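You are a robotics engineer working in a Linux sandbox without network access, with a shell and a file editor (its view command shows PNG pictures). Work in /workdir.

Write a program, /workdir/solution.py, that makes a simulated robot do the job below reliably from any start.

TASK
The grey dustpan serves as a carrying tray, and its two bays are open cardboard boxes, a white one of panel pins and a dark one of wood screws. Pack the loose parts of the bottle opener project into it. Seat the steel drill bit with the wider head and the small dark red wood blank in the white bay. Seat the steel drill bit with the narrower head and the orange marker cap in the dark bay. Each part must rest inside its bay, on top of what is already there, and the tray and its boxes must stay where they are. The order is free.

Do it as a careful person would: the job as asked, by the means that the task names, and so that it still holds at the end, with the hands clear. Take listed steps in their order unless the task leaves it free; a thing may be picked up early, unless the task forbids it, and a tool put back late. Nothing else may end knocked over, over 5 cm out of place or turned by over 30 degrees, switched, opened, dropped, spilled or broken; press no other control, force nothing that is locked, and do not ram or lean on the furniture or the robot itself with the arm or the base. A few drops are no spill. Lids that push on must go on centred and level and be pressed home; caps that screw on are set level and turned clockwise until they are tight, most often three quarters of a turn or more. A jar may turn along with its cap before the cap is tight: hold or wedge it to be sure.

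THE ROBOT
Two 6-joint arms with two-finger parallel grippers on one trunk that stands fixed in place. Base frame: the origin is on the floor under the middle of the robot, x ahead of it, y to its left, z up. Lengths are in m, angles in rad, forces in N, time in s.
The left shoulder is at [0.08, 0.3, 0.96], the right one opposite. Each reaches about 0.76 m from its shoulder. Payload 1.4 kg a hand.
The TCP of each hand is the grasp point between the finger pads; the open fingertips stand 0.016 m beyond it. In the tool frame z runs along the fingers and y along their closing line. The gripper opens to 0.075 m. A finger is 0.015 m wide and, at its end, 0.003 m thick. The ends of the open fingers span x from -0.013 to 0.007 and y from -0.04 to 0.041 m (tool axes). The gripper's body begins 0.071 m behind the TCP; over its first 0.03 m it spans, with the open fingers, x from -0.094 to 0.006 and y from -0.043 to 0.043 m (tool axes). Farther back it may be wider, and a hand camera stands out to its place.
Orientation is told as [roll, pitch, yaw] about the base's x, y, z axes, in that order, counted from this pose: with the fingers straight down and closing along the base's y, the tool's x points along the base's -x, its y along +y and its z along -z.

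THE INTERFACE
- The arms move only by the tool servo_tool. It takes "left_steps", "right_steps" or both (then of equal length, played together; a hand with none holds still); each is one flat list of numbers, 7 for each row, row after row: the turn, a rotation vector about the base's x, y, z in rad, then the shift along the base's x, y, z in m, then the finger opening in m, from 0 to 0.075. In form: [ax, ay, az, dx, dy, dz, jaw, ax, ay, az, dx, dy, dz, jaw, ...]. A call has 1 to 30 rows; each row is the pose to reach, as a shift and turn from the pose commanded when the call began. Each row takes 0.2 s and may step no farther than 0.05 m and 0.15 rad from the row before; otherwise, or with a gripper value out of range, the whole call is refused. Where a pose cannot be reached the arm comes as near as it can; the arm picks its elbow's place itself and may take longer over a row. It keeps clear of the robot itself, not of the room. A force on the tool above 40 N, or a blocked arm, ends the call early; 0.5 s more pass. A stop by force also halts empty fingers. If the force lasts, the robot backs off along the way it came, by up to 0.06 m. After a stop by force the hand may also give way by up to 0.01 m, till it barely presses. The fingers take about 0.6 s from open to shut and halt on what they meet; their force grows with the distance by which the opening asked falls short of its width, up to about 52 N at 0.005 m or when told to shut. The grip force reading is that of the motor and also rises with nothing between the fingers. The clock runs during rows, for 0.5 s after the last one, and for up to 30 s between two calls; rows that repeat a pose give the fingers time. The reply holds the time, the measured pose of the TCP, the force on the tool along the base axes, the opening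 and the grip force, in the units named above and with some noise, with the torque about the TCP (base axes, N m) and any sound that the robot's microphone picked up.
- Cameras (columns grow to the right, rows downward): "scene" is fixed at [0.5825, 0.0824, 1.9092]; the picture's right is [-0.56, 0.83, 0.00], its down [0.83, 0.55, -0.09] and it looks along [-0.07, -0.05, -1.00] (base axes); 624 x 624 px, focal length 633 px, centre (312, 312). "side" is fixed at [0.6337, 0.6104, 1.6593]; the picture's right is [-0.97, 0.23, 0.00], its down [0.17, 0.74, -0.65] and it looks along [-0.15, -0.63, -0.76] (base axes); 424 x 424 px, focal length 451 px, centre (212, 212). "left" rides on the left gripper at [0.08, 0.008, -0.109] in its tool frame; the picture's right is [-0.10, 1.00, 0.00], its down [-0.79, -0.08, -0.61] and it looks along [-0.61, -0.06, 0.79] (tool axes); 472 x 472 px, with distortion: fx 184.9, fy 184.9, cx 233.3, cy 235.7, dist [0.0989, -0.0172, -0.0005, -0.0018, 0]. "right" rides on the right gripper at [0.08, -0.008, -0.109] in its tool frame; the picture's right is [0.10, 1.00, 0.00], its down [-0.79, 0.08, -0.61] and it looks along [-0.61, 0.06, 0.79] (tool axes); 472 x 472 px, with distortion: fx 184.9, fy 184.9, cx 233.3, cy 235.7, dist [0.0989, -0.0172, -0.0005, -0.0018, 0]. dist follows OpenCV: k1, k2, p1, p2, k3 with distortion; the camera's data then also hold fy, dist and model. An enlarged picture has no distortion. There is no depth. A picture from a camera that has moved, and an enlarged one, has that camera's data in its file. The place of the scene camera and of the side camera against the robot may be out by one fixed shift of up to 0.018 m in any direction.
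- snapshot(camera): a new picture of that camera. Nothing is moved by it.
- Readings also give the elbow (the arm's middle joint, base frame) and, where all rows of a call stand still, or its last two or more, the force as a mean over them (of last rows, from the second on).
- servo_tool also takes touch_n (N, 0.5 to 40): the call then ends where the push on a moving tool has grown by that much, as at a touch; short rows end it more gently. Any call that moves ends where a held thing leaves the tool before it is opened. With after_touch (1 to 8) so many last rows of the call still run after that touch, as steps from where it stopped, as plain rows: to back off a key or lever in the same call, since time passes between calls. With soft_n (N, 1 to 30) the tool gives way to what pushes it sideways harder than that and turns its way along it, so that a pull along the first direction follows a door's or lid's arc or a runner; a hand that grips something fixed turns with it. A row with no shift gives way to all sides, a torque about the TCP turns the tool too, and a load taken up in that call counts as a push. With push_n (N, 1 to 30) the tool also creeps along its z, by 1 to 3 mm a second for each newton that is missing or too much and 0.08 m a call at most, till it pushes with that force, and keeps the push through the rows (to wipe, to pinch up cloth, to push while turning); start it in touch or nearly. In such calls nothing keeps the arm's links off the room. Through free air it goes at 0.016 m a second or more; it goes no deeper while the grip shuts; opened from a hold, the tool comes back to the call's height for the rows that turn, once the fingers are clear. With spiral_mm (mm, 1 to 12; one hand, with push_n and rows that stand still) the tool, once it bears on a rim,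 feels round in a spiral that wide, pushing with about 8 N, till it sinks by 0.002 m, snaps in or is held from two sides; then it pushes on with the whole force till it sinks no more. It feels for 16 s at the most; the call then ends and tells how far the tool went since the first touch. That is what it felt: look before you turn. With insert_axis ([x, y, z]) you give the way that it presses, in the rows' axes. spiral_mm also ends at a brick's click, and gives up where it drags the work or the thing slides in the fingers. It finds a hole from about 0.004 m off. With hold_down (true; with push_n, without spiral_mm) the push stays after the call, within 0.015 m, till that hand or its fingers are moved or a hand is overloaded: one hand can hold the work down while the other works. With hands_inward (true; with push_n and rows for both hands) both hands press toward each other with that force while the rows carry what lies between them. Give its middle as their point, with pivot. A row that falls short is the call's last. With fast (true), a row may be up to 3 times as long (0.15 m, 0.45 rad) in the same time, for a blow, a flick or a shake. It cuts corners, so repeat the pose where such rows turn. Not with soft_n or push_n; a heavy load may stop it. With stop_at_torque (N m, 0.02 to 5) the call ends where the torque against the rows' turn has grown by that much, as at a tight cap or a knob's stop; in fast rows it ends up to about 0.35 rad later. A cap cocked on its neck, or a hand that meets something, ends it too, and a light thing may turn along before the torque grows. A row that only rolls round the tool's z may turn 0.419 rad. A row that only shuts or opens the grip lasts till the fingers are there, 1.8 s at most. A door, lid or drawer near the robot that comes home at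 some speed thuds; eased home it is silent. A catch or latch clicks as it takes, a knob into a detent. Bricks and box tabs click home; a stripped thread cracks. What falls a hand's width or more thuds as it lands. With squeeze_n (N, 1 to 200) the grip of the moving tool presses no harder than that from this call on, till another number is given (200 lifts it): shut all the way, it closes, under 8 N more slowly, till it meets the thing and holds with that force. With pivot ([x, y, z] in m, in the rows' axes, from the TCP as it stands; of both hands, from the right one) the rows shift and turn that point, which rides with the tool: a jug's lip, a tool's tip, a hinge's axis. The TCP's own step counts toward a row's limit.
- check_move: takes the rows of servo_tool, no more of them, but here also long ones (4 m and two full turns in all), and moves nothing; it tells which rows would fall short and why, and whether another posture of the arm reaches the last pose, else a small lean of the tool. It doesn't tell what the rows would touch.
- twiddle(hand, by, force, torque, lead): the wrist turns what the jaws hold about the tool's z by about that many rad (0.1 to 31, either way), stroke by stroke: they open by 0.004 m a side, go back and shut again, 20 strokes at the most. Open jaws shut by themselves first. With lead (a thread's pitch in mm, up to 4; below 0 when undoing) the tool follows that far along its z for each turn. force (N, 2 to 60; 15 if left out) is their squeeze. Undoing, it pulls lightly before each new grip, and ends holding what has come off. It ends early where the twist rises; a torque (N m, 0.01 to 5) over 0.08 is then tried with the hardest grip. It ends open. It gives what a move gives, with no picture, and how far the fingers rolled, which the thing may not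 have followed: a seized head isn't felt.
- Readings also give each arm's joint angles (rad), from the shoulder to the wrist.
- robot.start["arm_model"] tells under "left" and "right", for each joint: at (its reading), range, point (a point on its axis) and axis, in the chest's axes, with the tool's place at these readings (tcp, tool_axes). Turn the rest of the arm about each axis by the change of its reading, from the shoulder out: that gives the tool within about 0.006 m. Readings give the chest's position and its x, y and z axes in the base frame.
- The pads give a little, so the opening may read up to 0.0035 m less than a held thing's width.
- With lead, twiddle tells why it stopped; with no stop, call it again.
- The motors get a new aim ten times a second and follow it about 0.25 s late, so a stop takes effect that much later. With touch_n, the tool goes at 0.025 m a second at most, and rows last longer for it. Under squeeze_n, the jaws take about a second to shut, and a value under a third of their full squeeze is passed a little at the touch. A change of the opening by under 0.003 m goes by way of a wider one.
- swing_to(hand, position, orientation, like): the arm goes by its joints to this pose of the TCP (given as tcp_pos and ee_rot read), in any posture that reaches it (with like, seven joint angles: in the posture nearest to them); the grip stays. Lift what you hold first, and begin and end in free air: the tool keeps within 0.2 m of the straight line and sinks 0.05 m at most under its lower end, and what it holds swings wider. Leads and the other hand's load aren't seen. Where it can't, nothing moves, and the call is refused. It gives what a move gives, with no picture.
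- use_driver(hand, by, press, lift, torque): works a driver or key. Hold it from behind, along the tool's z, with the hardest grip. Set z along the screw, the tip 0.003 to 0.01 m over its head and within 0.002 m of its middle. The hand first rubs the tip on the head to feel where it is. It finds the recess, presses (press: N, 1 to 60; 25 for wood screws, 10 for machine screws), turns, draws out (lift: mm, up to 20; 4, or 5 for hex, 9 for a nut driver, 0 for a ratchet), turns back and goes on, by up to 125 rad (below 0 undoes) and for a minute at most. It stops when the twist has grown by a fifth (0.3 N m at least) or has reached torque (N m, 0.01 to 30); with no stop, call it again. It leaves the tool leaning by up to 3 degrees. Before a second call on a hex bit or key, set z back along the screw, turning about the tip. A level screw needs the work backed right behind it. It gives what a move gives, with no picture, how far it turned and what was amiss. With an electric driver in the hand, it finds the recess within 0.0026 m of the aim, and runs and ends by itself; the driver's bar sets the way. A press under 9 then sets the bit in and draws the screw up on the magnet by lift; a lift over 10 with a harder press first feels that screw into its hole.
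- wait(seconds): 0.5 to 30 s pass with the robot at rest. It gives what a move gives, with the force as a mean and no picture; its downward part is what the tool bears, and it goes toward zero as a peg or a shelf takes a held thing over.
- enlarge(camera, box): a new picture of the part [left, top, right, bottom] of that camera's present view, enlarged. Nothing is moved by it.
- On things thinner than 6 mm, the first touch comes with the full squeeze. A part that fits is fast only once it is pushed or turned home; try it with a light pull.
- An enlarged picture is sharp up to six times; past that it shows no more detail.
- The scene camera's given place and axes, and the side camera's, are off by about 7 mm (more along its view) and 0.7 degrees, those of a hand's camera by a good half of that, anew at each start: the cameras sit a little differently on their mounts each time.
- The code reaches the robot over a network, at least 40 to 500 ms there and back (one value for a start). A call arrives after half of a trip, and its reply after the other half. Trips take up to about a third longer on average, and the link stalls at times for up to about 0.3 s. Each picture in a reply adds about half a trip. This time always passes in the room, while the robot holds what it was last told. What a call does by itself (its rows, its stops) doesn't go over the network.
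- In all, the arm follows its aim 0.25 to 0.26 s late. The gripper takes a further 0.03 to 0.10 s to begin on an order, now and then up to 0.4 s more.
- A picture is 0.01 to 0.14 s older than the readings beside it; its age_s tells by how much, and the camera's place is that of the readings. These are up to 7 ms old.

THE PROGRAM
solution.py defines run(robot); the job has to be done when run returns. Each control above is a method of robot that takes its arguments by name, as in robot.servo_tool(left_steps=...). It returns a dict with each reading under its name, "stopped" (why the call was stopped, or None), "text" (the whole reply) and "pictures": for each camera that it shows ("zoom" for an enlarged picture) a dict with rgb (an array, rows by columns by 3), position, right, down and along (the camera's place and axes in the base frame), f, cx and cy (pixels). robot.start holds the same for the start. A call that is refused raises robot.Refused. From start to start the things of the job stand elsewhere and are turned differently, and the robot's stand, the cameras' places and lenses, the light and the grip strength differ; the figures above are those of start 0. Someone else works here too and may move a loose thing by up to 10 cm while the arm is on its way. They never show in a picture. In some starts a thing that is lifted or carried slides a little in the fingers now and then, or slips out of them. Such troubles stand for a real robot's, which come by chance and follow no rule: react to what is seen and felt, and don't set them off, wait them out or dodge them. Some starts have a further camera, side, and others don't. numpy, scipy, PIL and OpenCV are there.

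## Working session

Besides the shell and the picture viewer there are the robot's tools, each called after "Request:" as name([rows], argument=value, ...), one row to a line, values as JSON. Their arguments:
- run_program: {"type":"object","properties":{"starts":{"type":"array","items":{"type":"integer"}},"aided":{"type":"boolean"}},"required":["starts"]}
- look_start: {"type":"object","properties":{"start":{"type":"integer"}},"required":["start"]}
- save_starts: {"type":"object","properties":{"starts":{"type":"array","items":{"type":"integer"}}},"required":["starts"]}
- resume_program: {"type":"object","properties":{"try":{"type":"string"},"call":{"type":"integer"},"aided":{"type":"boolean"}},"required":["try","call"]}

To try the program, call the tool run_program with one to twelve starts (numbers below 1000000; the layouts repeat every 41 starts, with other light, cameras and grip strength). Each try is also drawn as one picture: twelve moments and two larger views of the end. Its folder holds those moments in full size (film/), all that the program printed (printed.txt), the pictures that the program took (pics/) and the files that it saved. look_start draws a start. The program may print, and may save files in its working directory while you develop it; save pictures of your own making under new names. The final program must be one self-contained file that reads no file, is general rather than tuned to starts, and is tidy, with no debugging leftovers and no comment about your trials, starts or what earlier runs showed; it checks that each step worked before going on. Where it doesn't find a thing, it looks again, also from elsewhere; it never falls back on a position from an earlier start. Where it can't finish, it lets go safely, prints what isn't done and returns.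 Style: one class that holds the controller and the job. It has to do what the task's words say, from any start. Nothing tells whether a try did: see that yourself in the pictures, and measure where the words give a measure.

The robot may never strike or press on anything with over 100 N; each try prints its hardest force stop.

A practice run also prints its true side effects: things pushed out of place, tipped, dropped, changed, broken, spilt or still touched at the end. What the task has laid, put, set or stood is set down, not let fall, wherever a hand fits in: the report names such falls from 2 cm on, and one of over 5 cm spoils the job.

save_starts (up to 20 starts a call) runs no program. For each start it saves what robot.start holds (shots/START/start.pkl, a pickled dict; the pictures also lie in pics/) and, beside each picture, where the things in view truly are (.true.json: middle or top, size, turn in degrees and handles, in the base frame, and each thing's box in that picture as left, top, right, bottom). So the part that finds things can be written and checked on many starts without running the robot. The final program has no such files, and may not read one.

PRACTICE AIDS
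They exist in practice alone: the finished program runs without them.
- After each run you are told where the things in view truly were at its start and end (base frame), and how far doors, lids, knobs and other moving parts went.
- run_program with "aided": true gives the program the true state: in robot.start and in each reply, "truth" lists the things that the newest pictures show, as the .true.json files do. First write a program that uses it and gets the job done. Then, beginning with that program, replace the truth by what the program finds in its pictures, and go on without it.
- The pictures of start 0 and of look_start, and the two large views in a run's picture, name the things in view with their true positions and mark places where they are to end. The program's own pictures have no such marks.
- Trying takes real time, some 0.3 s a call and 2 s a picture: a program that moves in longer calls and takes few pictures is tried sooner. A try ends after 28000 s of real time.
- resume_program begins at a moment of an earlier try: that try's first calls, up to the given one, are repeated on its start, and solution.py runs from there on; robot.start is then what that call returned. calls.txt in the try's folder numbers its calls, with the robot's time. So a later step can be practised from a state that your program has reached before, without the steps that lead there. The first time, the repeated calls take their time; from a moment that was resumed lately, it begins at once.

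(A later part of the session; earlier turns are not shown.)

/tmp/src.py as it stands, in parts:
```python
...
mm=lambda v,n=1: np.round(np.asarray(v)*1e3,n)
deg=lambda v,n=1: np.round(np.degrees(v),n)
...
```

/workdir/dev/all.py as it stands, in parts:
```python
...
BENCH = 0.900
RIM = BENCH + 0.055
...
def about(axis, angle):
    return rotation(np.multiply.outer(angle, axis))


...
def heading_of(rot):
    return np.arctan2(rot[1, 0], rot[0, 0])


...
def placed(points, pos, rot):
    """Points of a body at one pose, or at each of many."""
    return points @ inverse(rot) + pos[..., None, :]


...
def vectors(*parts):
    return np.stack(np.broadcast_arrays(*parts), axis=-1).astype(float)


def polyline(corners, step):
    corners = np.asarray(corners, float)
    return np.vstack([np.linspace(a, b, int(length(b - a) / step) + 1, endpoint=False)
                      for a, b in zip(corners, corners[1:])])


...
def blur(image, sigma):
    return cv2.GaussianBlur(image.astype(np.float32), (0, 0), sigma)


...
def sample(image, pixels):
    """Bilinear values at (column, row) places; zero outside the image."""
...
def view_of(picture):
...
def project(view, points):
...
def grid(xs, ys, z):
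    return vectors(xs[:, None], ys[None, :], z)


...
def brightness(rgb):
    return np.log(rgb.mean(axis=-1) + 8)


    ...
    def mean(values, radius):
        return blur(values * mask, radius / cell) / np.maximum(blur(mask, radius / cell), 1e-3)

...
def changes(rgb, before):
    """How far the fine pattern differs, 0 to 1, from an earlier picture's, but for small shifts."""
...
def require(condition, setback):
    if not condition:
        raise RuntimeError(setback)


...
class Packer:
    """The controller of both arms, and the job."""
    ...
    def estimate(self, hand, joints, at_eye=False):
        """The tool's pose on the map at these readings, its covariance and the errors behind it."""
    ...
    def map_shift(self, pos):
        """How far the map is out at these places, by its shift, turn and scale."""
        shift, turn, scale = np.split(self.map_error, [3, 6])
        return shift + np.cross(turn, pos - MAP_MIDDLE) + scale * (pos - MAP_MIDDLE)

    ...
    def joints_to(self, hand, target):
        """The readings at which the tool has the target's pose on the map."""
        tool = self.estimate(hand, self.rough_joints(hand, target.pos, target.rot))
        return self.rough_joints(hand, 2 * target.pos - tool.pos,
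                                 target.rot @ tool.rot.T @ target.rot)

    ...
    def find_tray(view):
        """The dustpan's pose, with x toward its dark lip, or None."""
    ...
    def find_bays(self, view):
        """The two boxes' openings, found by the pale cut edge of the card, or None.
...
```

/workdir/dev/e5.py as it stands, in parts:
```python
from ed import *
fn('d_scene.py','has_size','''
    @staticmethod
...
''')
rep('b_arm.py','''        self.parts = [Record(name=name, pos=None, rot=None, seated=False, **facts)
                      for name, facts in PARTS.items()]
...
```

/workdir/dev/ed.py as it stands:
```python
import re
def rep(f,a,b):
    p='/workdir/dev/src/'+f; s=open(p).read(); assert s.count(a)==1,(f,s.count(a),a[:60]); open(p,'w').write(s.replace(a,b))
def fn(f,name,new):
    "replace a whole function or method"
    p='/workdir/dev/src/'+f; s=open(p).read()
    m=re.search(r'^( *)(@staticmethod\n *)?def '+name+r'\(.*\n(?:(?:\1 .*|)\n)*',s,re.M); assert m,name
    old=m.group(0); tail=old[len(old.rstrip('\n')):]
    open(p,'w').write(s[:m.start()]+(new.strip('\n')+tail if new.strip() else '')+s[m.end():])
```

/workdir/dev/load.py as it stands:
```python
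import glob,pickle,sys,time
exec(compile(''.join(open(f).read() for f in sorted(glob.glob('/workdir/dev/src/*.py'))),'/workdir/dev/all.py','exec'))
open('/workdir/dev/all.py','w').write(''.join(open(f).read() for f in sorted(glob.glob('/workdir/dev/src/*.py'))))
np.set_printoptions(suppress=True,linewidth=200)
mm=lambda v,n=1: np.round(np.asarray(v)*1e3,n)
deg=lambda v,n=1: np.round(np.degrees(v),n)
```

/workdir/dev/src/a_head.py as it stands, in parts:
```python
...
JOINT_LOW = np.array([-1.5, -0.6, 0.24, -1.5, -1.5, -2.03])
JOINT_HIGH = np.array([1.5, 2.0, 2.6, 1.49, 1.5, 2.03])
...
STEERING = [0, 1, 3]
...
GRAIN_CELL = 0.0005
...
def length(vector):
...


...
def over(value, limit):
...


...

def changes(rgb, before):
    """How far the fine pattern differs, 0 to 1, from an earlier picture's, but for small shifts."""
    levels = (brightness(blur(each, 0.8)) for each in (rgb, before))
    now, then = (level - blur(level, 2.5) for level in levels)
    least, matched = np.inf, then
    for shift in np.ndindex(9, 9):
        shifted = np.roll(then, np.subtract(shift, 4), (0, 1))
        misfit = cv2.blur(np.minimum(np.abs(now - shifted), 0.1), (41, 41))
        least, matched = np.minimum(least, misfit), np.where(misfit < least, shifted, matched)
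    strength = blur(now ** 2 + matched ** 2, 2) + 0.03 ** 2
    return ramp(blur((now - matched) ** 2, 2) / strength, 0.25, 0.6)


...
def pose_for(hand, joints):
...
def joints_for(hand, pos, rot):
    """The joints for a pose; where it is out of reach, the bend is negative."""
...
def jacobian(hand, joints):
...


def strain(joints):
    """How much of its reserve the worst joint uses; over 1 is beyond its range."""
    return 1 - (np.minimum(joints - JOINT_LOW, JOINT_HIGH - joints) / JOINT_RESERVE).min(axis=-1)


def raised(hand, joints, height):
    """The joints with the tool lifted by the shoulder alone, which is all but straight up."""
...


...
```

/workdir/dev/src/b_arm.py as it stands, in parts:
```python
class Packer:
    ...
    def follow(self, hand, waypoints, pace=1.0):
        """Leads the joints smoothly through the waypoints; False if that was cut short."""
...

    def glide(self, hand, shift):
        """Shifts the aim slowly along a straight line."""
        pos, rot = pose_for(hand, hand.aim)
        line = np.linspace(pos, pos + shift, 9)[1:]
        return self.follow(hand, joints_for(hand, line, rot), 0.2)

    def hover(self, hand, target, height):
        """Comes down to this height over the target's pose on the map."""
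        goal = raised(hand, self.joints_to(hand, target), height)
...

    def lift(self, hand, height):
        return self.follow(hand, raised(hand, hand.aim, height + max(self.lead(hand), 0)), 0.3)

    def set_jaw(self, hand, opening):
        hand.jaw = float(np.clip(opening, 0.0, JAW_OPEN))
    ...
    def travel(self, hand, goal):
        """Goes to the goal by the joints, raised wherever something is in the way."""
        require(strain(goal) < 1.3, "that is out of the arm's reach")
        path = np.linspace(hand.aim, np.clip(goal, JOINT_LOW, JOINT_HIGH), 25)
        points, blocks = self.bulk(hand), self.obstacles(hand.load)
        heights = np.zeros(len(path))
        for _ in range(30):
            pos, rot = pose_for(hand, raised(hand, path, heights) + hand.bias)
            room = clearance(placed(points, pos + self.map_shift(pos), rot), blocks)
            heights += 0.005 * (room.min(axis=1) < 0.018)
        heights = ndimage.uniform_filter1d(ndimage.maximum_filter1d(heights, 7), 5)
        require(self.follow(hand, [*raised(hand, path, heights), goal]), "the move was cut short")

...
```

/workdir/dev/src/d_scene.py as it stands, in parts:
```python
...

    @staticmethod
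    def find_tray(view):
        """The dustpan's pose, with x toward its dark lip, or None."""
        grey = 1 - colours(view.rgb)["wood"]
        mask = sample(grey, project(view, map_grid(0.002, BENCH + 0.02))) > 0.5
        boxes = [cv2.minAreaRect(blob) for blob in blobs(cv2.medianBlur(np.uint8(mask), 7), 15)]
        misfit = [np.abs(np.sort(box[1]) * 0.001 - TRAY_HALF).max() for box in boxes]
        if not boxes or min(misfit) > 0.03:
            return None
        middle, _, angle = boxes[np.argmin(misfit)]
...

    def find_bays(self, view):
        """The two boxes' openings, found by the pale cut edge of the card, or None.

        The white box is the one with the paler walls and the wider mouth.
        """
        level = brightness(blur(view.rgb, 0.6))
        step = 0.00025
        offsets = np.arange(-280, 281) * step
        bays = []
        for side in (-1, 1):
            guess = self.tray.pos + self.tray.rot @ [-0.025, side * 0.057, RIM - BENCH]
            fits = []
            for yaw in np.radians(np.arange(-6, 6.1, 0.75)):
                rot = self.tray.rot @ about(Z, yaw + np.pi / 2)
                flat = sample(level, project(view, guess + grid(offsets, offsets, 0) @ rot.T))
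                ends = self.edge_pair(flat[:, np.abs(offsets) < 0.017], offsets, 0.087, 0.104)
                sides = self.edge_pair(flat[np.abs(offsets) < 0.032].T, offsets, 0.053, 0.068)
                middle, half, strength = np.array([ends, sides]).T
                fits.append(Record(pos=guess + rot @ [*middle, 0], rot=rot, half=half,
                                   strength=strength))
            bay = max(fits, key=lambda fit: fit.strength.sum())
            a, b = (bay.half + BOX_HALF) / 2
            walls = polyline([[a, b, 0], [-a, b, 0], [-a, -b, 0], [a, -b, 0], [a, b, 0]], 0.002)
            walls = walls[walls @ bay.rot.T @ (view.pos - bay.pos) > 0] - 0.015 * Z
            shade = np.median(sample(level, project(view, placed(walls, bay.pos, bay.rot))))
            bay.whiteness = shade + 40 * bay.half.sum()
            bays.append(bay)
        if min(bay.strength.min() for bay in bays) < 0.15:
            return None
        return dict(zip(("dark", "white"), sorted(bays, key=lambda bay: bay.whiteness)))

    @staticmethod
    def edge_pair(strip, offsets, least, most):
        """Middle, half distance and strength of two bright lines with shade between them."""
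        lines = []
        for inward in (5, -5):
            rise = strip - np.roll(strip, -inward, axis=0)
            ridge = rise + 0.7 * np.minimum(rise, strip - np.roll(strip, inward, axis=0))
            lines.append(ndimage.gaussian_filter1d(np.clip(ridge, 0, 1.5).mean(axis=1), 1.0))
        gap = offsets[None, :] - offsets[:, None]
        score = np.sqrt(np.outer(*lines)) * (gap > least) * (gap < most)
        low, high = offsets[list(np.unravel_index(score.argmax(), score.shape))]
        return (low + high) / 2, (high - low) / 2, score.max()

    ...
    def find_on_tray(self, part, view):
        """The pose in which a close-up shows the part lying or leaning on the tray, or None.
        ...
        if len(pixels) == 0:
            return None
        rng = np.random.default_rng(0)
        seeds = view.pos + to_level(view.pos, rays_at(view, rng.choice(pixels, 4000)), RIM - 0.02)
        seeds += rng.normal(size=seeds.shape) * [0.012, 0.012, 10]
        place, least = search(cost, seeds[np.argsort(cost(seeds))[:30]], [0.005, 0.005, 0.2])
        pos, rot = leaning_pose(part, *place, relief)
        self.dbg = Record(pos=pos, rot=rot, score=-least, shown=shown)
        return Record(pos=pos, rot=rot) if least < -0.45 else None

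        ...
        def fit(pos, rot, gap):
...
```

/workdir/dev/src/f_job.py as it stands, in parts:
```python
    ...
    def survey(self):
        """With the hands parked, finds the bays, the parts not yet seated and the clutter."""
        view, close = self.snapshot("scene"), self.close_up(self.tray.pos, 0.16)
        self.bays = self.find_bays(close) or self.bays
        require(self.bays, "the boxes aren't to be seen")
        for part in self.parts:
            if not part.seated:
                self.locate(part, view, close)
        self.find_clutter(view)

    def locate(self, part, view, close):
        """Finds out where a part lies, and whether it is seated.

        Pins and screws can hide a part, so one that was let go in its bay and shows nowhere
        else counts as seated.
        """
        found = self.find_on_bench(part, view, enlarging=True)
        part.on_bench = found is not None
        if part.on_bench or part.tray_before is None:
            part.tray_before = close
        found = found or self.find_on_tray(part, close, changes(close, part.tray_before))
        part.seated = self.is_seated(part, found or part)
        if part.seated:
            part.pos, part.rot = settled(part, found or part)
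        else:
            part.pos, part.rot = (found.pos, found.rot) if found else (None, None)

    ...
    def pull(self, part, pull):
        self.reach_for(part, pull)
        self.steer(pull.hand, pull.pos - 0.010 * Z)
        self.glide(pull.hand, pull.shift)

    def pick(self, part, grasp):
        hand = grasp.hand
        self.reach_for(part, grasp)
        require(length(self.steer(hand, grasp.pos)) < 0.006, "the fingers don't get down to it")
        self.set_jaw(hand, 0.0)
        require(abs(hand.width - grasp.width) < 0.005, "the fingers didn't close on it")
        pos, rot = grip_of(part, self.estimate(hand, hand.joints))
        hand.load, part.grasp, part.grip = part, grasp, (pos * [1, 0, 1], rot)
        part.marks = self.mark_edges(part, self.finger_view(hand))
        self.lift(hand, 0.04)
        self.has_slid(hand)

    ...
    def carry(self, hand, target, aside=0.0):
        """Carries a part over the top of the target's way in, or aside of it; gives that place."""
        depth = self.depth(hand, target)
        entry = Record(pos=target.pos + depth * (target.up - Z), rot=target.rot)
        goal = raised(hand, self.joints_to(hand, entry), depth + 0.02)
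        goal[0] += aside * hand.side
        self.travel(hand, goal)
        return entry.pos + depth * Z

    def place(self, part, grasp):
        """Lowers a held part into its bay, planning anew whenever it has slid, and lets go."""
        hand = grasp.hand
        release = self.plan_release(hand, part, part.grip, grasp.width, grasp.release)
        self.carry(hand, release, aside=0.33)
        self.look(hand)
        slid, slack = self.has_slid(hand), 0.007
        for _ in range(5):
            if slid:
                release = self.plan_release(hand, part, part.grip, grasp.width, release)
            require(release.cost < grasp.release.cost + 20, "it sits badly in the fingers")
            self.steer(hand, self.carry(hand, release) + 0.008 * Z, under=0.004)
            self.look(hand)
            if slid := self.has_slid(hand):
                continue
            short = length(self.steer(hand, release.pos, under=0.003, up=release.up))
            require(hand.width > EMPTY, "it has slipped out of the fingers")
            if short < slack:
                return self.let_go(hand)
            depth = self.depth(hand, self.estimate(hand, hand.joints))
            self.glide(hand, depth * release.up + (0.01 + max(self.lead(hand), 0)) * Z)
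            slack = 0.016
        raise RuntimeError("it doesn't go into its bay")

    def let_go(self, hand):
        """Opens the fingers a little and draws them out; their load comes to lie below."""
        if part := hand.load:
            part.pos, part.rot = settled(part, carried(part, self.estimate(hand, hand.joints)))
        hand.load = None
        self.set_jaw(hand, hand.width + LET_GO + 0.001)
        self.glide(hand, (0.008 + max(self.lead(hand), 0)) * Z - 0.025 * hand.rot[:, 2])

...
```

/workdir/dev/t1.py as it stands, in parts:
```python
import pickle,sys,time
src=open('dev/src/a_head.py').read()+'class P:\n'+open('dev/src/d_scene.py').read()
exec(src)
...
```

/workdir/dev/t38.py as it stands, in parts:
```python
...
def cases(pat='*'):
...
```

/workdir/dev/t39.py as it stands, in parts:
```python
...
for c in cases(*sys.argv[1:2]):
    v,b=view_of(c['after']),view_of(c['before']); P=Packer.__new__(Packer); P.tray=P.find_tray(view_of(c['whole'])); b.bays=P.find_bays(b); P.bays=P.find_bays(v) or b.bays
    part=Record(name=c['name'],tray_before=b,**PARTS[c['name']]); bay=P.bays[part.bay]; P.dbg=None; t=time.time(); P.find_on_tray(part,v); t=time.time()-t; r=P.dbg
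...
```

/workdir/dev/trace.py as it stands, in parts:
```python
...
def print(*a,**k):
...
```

View /workdir/dev/t.png

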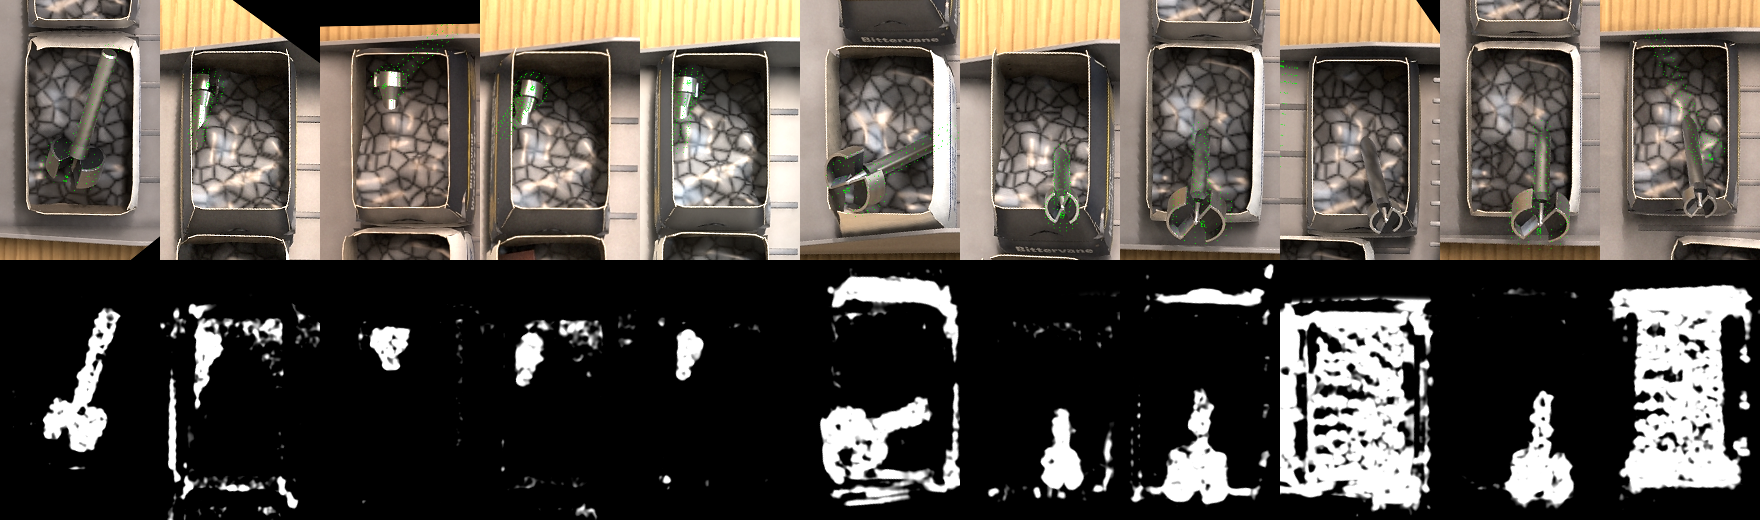

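```bash
cd /workdir/dev; cat > t40.py <<'E'
from t38 import *
W=[]
for c in cases():
    P=Packer.__new__(Packer); P.tray=P.find_tray(view_of(c['whole']))
    for k in('before','after'):
        B=P.find_bays(view_of(c[k]))
        if B: W.append((B['white'].whiteness-B['dark'].whiteness)*np.sign(B['white'].pos[1]-B['dark'].pos[1]))
        if c['tag'][:3]=='018': print(c['tag'],c['name'][:4],k,B and [(n,mm(b.pos-P.tray.pos,0)[:2],mm(b.half),deg(heading_of(b.rot)).item(),b.strength.round(2),round(float(b.whiteness),2)) for n,b in B.items()])
print(np.sort(W)[:20].round(2))
E
python3 t40.py | sed 's/array//g; s/[()]//g'
```

```text
018/42 wide before ['dark', [-23., -63.], [46.6, 29.2], 90.6, [0.91, 0.84], 7.3, 'white', [-22.,  51.], [50.1, 32.2], 90.6, [0.9 , 0.64], 8.17]
018/42 wide after ['dark', [-23., -62.], [46.6, 29.2], 90.6, [0.94, 0.87], 7.21, 'white', [-21.,  63.], [50.1, 32.5], 89.9, [1.08, 0.74], 8.14]
018/42 narr before ['dark', [-23., -62.], [46.6, 29.2], 90.6, [0.94, 0.88], 7.2, 'white', [-21.,  63.], [50.1, 32.5], 89.9, [1.09, 0.74], 8.16]
018/42 narr after ['dark', [-23., -63.], [46.6, 29.2], 91.4, [0.53, 0.93], 7.18, 'white', [-21.,  63.], [50.1, 32.5], 89.9, [1.1 , 0.76], 8.16]
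018/46 wide before ['dark', [-23., -63.], [46.2, 29.1], 90.9, [1.11, 1.04], 7.46, 'white', [-22.,  50.], [50., 32.], 90.1, [1.27, 0.84], 8.52]
018/46 wide after ['dark', [-23., -65.], [46.2, 29.1], 90.9, [1.15, 1.04], 7.31, 'white', [-24.,  47.], [50.1, 32. ], 91.6, [0.47, 0.9 ], 8.28]
018/46 narr before ['dark', [-23., -65.], [46.2, 29.1], 90.9, [1.14, 1.05], 7.32, 'white', [-24.,  48.], [50.2, 32. ], 90.9, [0.65, 0.94], 8.38]
018/46 narr after ['dark', [-50., -69.], [50.2, 29. ], 91.6, [0.4 , 1.15], 7.41, 'white', [-24.,  48.], [50.1, 32.1], 90.9, [0.64, 0.95], 8.3]
018/50 wide before ['dark', [-21., -61.], [45.8, 28.8], 90.5, [1.22, 1.1 ], 7.47, 'white', [-19.,  50.], [49.4, 31.6], 89.8, [1.28, 0.84], 8.47]
018/50 wide after ['dark', [-21., -61.], [45.8, 28.8], 90.5, [1.24, 1.12], 7.33, 'white', [-19.,  50.], [49.2, 31.6], 89.8, [0.64, 0.92], 8.32]
018/50 narr before ['dark', [-21., -61.], [45.8, 28.8], 90.5, [1.25, 1.12], 7.3, 'white', [-48.,  61.], [49.4, 31.6], 86.8, [0.73, 1.11], 8.0]
018/50 narr after ['dark', [-23., -57.], [50.8, 28.7], 90.5, [0.89, 1.14], 7.49, 'white', [-48.,  61.], [49.2, 31.6], 86.8, [0.73, 1.1 ], 7.99]
[0.11 0.12 0.18 0.2  0.46 0.46 0.46 0.46 0.49 0.49 0.5  0.51 0.51 0.66 0.67 0.67 0.68 0.68 0.69 0.69]
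```

```bash
cd /workdir/dev; cat > t40.py <<'E'
from t38 import *
W=[]; seen=set()
for c in cases():
    if c['tag'][4:] in seen: continue
    seen.add(c['tag'][4:]); P=Packer.__new__(Packer); P.bays={}; P.tray=P.find_tray(view_of(c['whole'])); v=view_of(c['before']); B=P.find_bays(v)
    W.append(((B['white'].whiteness-B['dark'].whiteness)*np.sign(B['white'].pos[1]-B['dark'].pos[1]),c['tag'],v,B,P.tray))
W.sort(key=lambda w:w[0]); ims=[]
for m,tag,v,B,tray in W[:6]:
    print(tag,round(float(m),2),mm(v.pos-B['white'].pos,0),[(mm(b.half),b.strength.round(2)) for b in B.values()])
    ims.append(sample(v.rgb[...,::-1],project(v,placed(grid(np.arange(-260,260)*.0005,np.arange(-100,100)*.0005,0),(B['white'].pos+B['dark'].pos)/2,B['white'].rot))))
cv2.imwrite('t.png',np.hstack(ims).astype('u1'))
E
python3 t40.py | sed 's/array//g; s/[()]//g'
```

```text
016/57 0.18 [ 16. -13. 917.] [[47. , 29.4], [1.2 , 1.14], [50.8, 32.5], [1.28, 1.16]]
016/58 0.46 [ 30.  66. 950.] [[45.9, 28.8], [1.15, 1.13], [49.4, 31.8], [1.27, 1.04]]
016/52 0.5 [ -1.  20. 909.] [[46.6, 29.1], [1.13, 1.14], [50.2, 32.1], [1.26, 1.14]]
015/9 0.67 [ -38. -257.  914.] [[46. , 28.6], [1.16, 0.99], [49.4, 31.5], [0.75, 0.81]]
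015/6 0.68 [ 22. 235. 904.] [[47. , 29.6], [0.93, 1.14], [50.9, 32.8], [1.04, 1.18]]
016/43 0.7 [   3. -243.  911.] [[47.4, 29.6], [1.12, 1.05], [51.1, 32.6], [0.87, 1.06]]
```

View /workdir/dev/t.png

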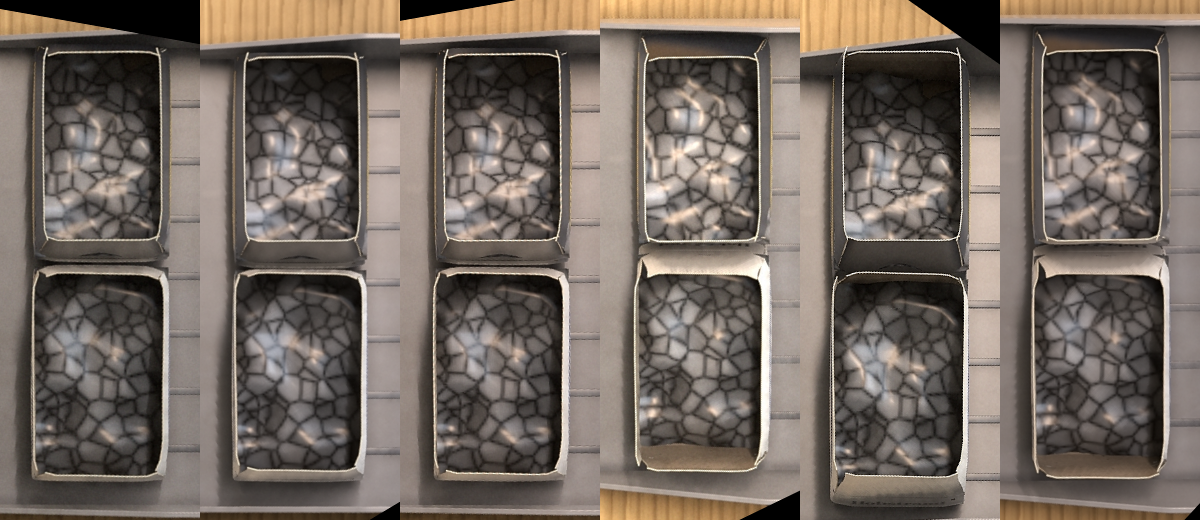

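```bash
cd /workdir/dev; python3 - <<'E'
from ed import *
fn('d_scene.py','find_bays','''
    def find_bays(self, view):
        """Finds the boxes' mouths; the white box has the paler walls and the wider mouth."""
        level = brightness(blur(view.rgb, 0.6))
        if self.bays:
            return {name: self.find_mouth(view, level, bay.pos, bay.half, 0.0005) or bay
                    for name, bay in self.bays.items()}
        guesses = placed(vectors(-0.025, [-0.057, 0.057], RIM - BENCH), self.tray.pos, self.tray.rot)
        bays = [self.find_mouth(view, level, guess, [0.048, 0.0305], 0.004) for guess in guesses]
        require(all(bays), "the boxes aren't to be seen")

        def whiteness(bay):
            a, b = bay.half + 0.002
            walls = polyline([[a, b, 0], [-a, b, 0], [-a, -b, 0], [a, -b, 0], [a, b, 0]], 0.002)
            walls = walls[walls @ bay.rot.T @ (view.pos - bay.pos) > 0] - 0.008 * Z
            shade = np.median(sample(level, project(view, placed(walls, bay.pos, bay.rot))))
            bay.shade = shade
            return shade + 80 * bay.half[1]

        return dict(zip(("dark", "white"), sorted(bays, key=whiteness)))

    def find_mouth(self, view, level, guess, size, leeway):
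        """A box's mouth of about this half size, found by the pale cut edge of the card, or None."""
        offsets = np.arange(-280, 281) * 0.00025
        fits = []
        for yaw in np.radians(np.arange(-9, 9.1, 0.75)):
            rot = self.tray.rot @ about(Z, yaw + np.pi / 2)
            flat = sample(level, project(view, guess + grid(offsets, offsets, 0) @ rot.T))
            ends = self.edge_pair(flat[:, np.abs(offsets) < 0.017], offsets, size[0], leeway)
            sides = self.edge_pair(flat[np.abs(offsets) < 0.032].T, offsets, size[1], leeway)
            middle, half, strength = np.array([ends, sides]).T
            fits.append(Record(pos=guess + rot @ [*middle, 0], rot=rot, half=half, strength=strength))
        mouth = max(fits, key=lambda fit: fit.strength.sum())
        return mouth if mouth.strength.min() > 0.15 else None
''')
rep('d_scene.py','def edge_pair(strip, offsets, least, most):','def edge_pair(strip, offsets, half, leeway):')
rep('d_scene.py','* (gap > least) * (gap < most)','* (np.abs(gap / 2 - half) < leeway)')
rep('f_job.py','''        self.bays = self.find_bays(close) or self.bays
        require(self.bays, "the boxes aren't to be seen")
''','''        self.bays = close.bays = self.find_bays(close)
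''')
rep('f_job.py','self.find_on_tray(part, close, changes(close, part.tray_before))','self.find_on_tray(part, close)')
E
sed -i 's/\.whiteness/.shade/g' t40.py; python3 t40.py | sed 's/array//g; s/[()]//g'; sed -i 's/b.bays=P.find_bays(b); P.bays=P.find_bays(v) or b.bays/P.bays={}; P.bays=b.bays=P.find_bays(b); P.bays=P.find_bays(v)/' t39.py; python3 t39.py; sed -i '/bay.shade = shade/d' src/d_scene.py
```

```text
016/57 -0.26 [ 17. 102. 917.] [[50.8, 32.5], [1.28, 1.16], [47. , 29.4], [1.2 , 1.14]]
016/52 0.21 [ -1.  20. 909.] [[46.6, 29.1], [1.13, 1.14], [50.2, 32.1], [1.26, 1.14]]
016/58 0.28 [ 30.  66. 950.] [[45.9, 28.8], [1.15, 1.13], [49.4, 31.8], [1.27, 1.04]]
015/6 0.39 [ 22. 235. 904.] [[47. , 29.6], [0.93, 1.14], [50.9, 32.8], [1.04, 1.18]]
016/43 0.48 [   3. -243.  911.] [[47.4, 29.6], [1.12, 1.05], [51.1, 32.6], [0.87, 1.06]]
015/10 0.51 [ -14. -131.  944.] [[46.6, 29.2], [1.12, 1.07], [50.1, 32.1], [1.01, 1.02]]
015/10 wide 0.76 True [-1.  1. -5.] 72.0 63
015/19 narr 0.42 False [-32. -29.  34.] 42.0 94
015/6 narr 0.41 False [ -3. -14.  34.] 42.0 94
016/45 narr 0.35 False [-29. -40.  30.] 48.0 94
016/57 wide 0.41 False [ -0. 116.   1.] 99.0 99
017/53 narr 0.42 False [  4. -17.  34.] 42.0 94
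017/59 narr 0.33 False [  0. -14.  34.] 42.0 94
018/42 wide 0.67 False [-3.  4.  6.] 60.0 132
018/42 narr 0.67 False [-2.  5.  2.] 132.0 133
018/46 wide 0.99 True [-2.  7. 16.] 96.0 134
018/46 narr 1.00 False [ 64. -28. -29.] 96.0 133
018/50 wide 0.70 False [-1.  5.  7.] 138.0 134
018/50 narr 0.70 False [-0.  1.  2.] 132.0 133
P0.23 s0.30 s0.42 s0.33 s0.46 P0.23 s0.34 s0.34 s0.35 s0.43 s0.34 s0.24 s0.38 s0.33 s0.29 s0.38 s0.47 s0.54 s0.37 s0.01 P0.14 s0.33 s0.01 s0.41 s0.21 s0.43 s0.33 0.7s
```

View /workdir/dev/t.png

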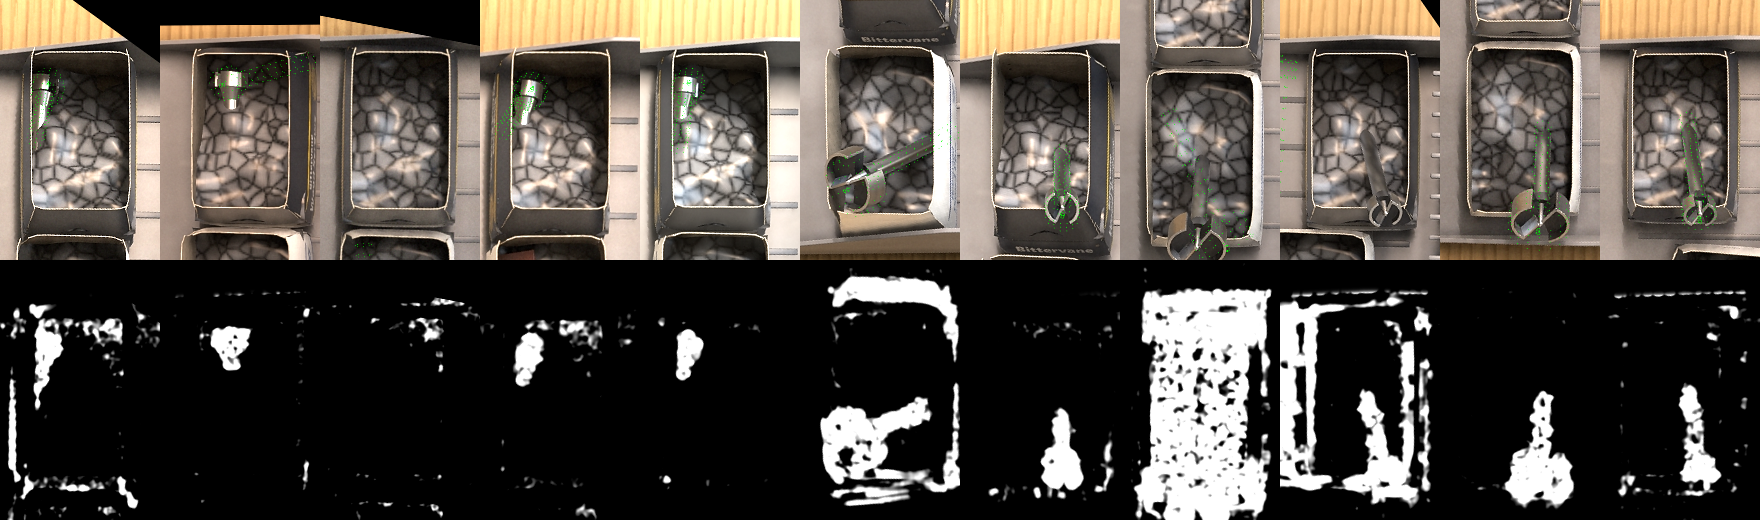

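```bash
cd /workdir/dev; cat > t41.py <<'E'
from t38 import *
import itertools
W=[]; seen=set()
L=[(c['tag'][4:],c['whole'],c['before']) for c in cases()]
for f in glob.glob('scenes_014*.pkl'): S=pickle.load(open(f,'rb'))[1][0]; L.append((f[16:-4],S[1],S[2]))
for tag,w,b in L:
    if tag in seen: continue
    seen.add(tag); P=Packer.__new__(Packer); P.bays={}; P.tray=P.find_tray(view_of(w)); v=view_of(b); B=sorted(P.find_bays(v).values(),key=lambda b:b.pos[1]); v.level=brightness(blur(v.rgb,.6)); v.warm=np.log(blur(v.rgb[...,0],.8)+8)-np.log(blur(v.rgb[...,2],.8)+8); v.rgb=None; W.append((v,B))
print(len(W)); R=[]
for out,dz,q,face,key in itertools.product((.0008,.0012,.0016,.002,.003),(0,.003,.006,.012),(25,50,75,None),(0,1),('level','warm')):
    m=[]
    for v,B in W:
        s=[]
        for bay in B:
            a,b=bay.half+out; walls=polyline([[a,b,0],[-a,b,0],[-a,-b,0],[a,-b,0],[a,b,0]],.002)
            if face: walls=walls[walls@bay.rot.T@(v.pos-bay.pos)>0]
            x=sample(getattr(v,key),project(v,placed(walls-dz*Z,bay.pos,bay.rot))); s.append(x.mean() if q is None else np.percentile(x,q))
        m.append(s[1]-s[0])
    R.append((min(m)/np.mean(m) if np.mean(m)>0 else -9,min(m),np.mean(m),out,dz,q,face,key))
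for r in sorted(R,key=lambda r:-r[0])[:12]: print(np.round(r[:3],2),*r[3:])
E
python3 t41.py
```

```text
22
[0.76 0.32 0.42] 0.0008 0 None 0 level
[0.7  0.29 0.41] 0.0008 0.003 None 0 level
[0.69 0.33 0.49] 0.0016 0.012 50 0 level
[0.67 0.29 0.43] 0.0008 0.006 None 0 level
[0.63 0.34 0.54] 0.0012 0.012 50 0 level
[0.62 0.33 0.53] 0.0012 0.003 50 0 level
[0.6  0.27 0.45] 0.0008 0 50 0 level
[0.59 0.27 0.45] 0.0016 0.012 None 0 level
[0.58 0.31 0.53] 0.0012 0.006 50 0 level
[0.56 0.2  0.35] 0.002 0 None 0 level
[0.56 0.29 0.52] 0.0016 0.006 50 0 level
[0.55 0.29 0.53] 0.0008 0.003 25 0 level
```

```bash
cd /workdir/dev; python3 - <<'E'
from ed import *
fn('d_scene.py','find_bays','''
    def find_bays(self, view):
        """Finds both boxes' mouths; the white box has the paler walls and the wider mouth."""
        guesses = placed(vectors(-0.025, [-0.057, 0.057], RIM - BENCH), self.tray.pos, self.tray.rot)
        bays = sorted((self.find_mouth(view, guess) for guess in guesses),
                      key=lambda bay: bay.shade + 80 * bay.half[1])
        return dict(zip(("dark", "white"), bays))
''')
fn('d_scene.py','find_mouth','''
    def find_mouth(self, view, guess):
        """Finds a box's mouth near a place, by the pale cut edge of the card."""
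        level = brightness(blur(view.rgb, 0.6))
        offsets = np.arange(-280, 281) * 0.00025
        fits = []
        for yaw in np.radians(np.arange(-6, 6.1, 0.75)):
            rot = self.tray.rot @ about(Z, yaw + np.pi / 2)
            flat = sample(level, project(view, placed(grid(offsets, offsets, 0), guess, rot)))
            ends = self.edge_pair(flat[:, np.abs(offsets) < 0.017], offsets, 0.087, 0.104)
            sides = self.edge_pair(flat[np.abs(offsets) < 0.032].T, offsets, 0.053, 0.068)
            middle, half, strength = np.array([ends, sides]).T
            fits.append(Record(pos=guess + rot @ [*middle, 0], rot=rot, half=half, strength=strength))
        bay = max(fits, key=lambda fit: fit.strength.sum())
        require(bay.strength.min() > 0.15, "the boxes aren't to be seen")
        a, b = bay.half + 0.0008
        walls = polyline([[a, b, 0], [-a, b, 0], [-a, -b, 0], [a, -b, 0], [a, b, 0]], 0.002)
        bay.shade = sample(level, project(view, placed(walls, bay.pos, bay.rot))).mean()
        bay.pattern = pattern_around(view, bay.pos, bay.rot, bay.half + 0.003)
        return bay

    @staticmethod
    def follow_box(bay, view):
        """A bay as it stands in a later close-up, found by the pattern that it showed at first."""
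        best = None
        for rot in bay.rot @ about(Z, np.radians(np.arange(-8, 8.1, 0.5))):
            around = pattern_around(view, bay.pos, rot, bay.half + 0.035)
            score = cv2.matchTemplate(around, bay.pattern, cv2.TM_CCORR_NORMED)
            shift = np.unravel_index(score.argmax(), score.shape) - (np.array(score.shape) - 1) / 2
            if best is None or score.max() > best["score"]:
                best = dict(pos=bay.pos + rot @ [*shift * GRAIN_CELL, 0], rot=rot, score=score.max())
        return Record(**vars(bay) | best) if best["score"] > 0.25 else bay
''')
rep('d_scene.py','def edge_pair(strip, offsets, half, leeway):','def edge_pair(strip, offsets, least, most):')
rep('d_scene.py','* (np.abs(gap / 2 - half) < leeway)','* (gap > least) * (gap < most)')
rep('d_scene.py','if least < -0.45 else None','if least < -0.53 else None')
rep('a_head.py','''def changes(''','''def pattern_around(view, pos, rot, half):
    """The fine pattern that a picture shows on a level rectangle."""
    xs, ys = (GRAIN_CELL * np.arange(-count, count + 1) for count in half // GRAIN_CELL)
    level = brightness(sample(view.rgb, project(view, placed(grid(xs, ys, 0), pos, rot))))
    return np.tanh(5 * (blur(level, 0.8) - blur(level, 4)))


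def changes(''')
rep('f_job.py','''        self.bays = close.bays = self.find_bays(close)
''','''        followed = {name: self.follow_box(bay, close) for name, bay in self.bays.items()}
        self.bays = close.bays = followed or self.find_bays(close)
''')
# motion
rep('a_head.py','''def strain(''','''def joints_near(hand, pos, rot):
    """Joints within their range that hold the TCP at a place; the tool leans where it must."""
    joints = np.clip(joints_for(hand, pos, rot), JOINT_LOW, JOINT_HIGH)
    for _ in range(4):
        rates = jacobian(hand, joints)[:3, STEERING]
        joints[STEERING] += np.linalg.solve(rates, pos - pose_for(hand, joints)[0])
        joints = np.clip(joints, JOINT_LOW, JOINT_HIGH)
    return joints


def strain(''')
fn('b_arm.py','glide','''
    def glide(self, hand, shift):
        """Shifts the aim slowly along a straight line; the shoulder alone does the lifting."""
        pos, rot = pose_for(hand, hand.aim)
        line = [raised(hand, joints_near(hand, pos + step * [1, 1, 0], rot), step[2])
                for step in np.linspace(shift / 8, shift, 8)]
        return self.follow(hand, line, 0.2)
''')
fn('b_arm.py','steer','''
    def steer(self, hand, pos, under=0.001, up=Z, pressing=False):
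        """Leads the soft joints on, down a line to a place on the map or until something is met.

        Heading and wrist pitch, which have the least friction, correct sideways; the shoulder
        lowers, and raises only a tool that is well too low. Gives how far it falls short.
        """
        for _ in range(20):
            miss = pos - self.estimate(hand, hand.joints).pos
            aside = miss + up * over(-miss[2], 0.0)
            lower = miss[2] < -under - 0.3 * over(self.lead(hand)[2], 0.008)
            there = length(aside[:2]) < 0.001 and not lower and miss[2] < 0.006
            if there or self.is_blocked(hand):
                break
            rise = max(0.8 * miss[2] - 0.001, -0.012) if lower else over(miss[2], 0.003)
            rise *= rise > 0 or length(aside[:2]) < 0.003
            rates = jacobian(hand, hand.joints)[:3, STEERING]
            aim = hand.aim.copy()
            aim[STEERING] += np.linalg.solve(rates, [*aside[:2], 0.0] + rise * up)
            if not self.follow(hand, hand.joints + np.clip(aim - hand.joints, -0.07, 0.07), 0.2):
                break
        short = length(pos - self.estimate(hand, hand.joints).pos)
        if self.is_blocked(hand) and not pressing:
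            self.follow(hand, hand.joints + 0.3 * (hand.aim - hand.joints), 0.2)
        return short
''')
fn('b_arm.py','lead','''
    @staticmethod
    def lead(hand):
        """The shift from the tool's aim to where it is; that grows as it presses on something."""
        return hand.pos - pose_for(hand, hand.aim)[0]

    def is_blocked(self, hand):
        return self.lead(hand)[2] > 0.019 or length(self.lead(hand)[:2]) > 0.017
''')
fn('b_arm.py','lift','''
    def lift(self, hand, height):
        return self.follow(hand, raised(hand, hand.aim, height + max(self.lead(hand)[2], 0)), 0.3)
''')
rep('b_arm.py','''pos + self.map_shift(pos), rot), blocks)
            heights += 0.005 * (room.min(axis=1) < 0.018)''','''pos + self.map_shift(pos), rot), blocks)
            heights += 0.005 * (room.min(axis=1) < 0.027)''')
rep('f_job.py','self.steer(pull.hand, pull.pos - 0.010 * Z)','self.steer(pull.hand, pull.pos - 0.010 * Z, pressing=True)')
rep('f_job.py','require(length(self.steer(hand, grasp.pos)) < 0.006','require(self.steer(hand, grasp.pos) < 0.006')
rep('f_job.py','short = length(self.steer(hand, release.pos, under=0.003, up=release.up))','short = self.steer(hand, release.pos, under=0.003, up=release.up)')
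rep('f_job.py','depth * release.up + (0.01 + max(self.lead(hand), 0)) * Z','depth * release.up + 0.02 * Z')
rep('f_job.py','(0.008 + max(self.lead(hand), 0))','(0.008 + max(self.lead(hand)[2], 0))')
rep('f_job.py','self.joints_to(hand, entry), depth + 0.02)','self.joints_to(hand, entry), depth + 0.03)')
rep('f_job.py','release) + 0.008 * Z, under=0.004)','release) + 0.014 * Z, under=0.006)')
rep('f_job.py','''        self.lift(hand, 0.04)
        self.has_slid''','''        self.lift(hand, 0.045)
        self.has_slid''')
E
sed -i 's/P.bays=P.find_bays(v)$/P.bays={n:P.follow_box(q,v) for n,q in P.bays.items()}; SC=globals().get("SC",[])+[q.score for q in P.bays.values()]/' t39.py; echo 'print(np.sort(SC)[:8])' >> t39.py; python3 t39.py; sed -i '/self.dbg = /d' src/d_scene.py
python3 - <<'E'
import pickle,glob,numpy as np
L=[]
for f in sorted(glob.glob('/workdir/runs/01[67]*/rec.pkl')):
    D=pickle.load(open(f,'rb'))
    for h in('left','right'):
        aim=np.array(D['start'][h+'_tcp_pos']); m=[]
        for n,kw,r in D['calls']:
            if h+'_steps' in kw: aim=aim+kw[h+'_steps'][-4:-1]; m.append(np.linalg.norm((r[h+'_tcp_pos']-aim)[:2]))
        L.append(round(max(m)*1e3))
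print('max sideways lead',L)
E
```

```text
015/10 wide 0.76 True [ -0.   2. -10.] 78.0 63
015/6 narr 0.42 False [ -3. -14.  34.] 42.0 94
016/45 narr 0.35 False [-26. -47.  37.] 42.0 94
017/53 narr 0.39 False [  4. -17.  34.] 42.0 94
017/59 narr 0.34 False [  0. -14.  34.] 42.0 94
018/42 wide 0.67 False [-3.  4.  6.] 60.0 132
018/42 narr 0.66 False [-2.  5.  2.] 132.0 133
018/46 wide 0.68 False [-3.  3.  4.] 138.0 134
018/46 narr 1.00 False [ 64. -28. -27.] 99.0 133
018/50 wide 0.70 False [-1.  3.  4.] 138.0 134
018/50 narr 0.68 False [-1.  1.  2.] 132.0 133
s0.36 s0.32 s0.42 s0.35 s0.42 s0.47 s0.23 s0.40 s0.33 s0.35 s0.43 s0.34 P0.21 s0.36 s0.33 s0.29 s0.38 s0.44 s0.54 s0.38 s0.01 s0.42 s0.14 s0.32 s0.03 s0.41 s0.21 s0.44 s0.33 0.8s
[0.721066   0.73264843 0.8190128  0.8271138  0.8342167  0.83464706 0.8348207  0.8401299 ]
max sideways lead [6, 5, 8, 6, 10, 5, 19, 5, 7, 5, 6, 4, 6, 5, 12, 4, 13, 5, 7, 6, 7, 6]
```

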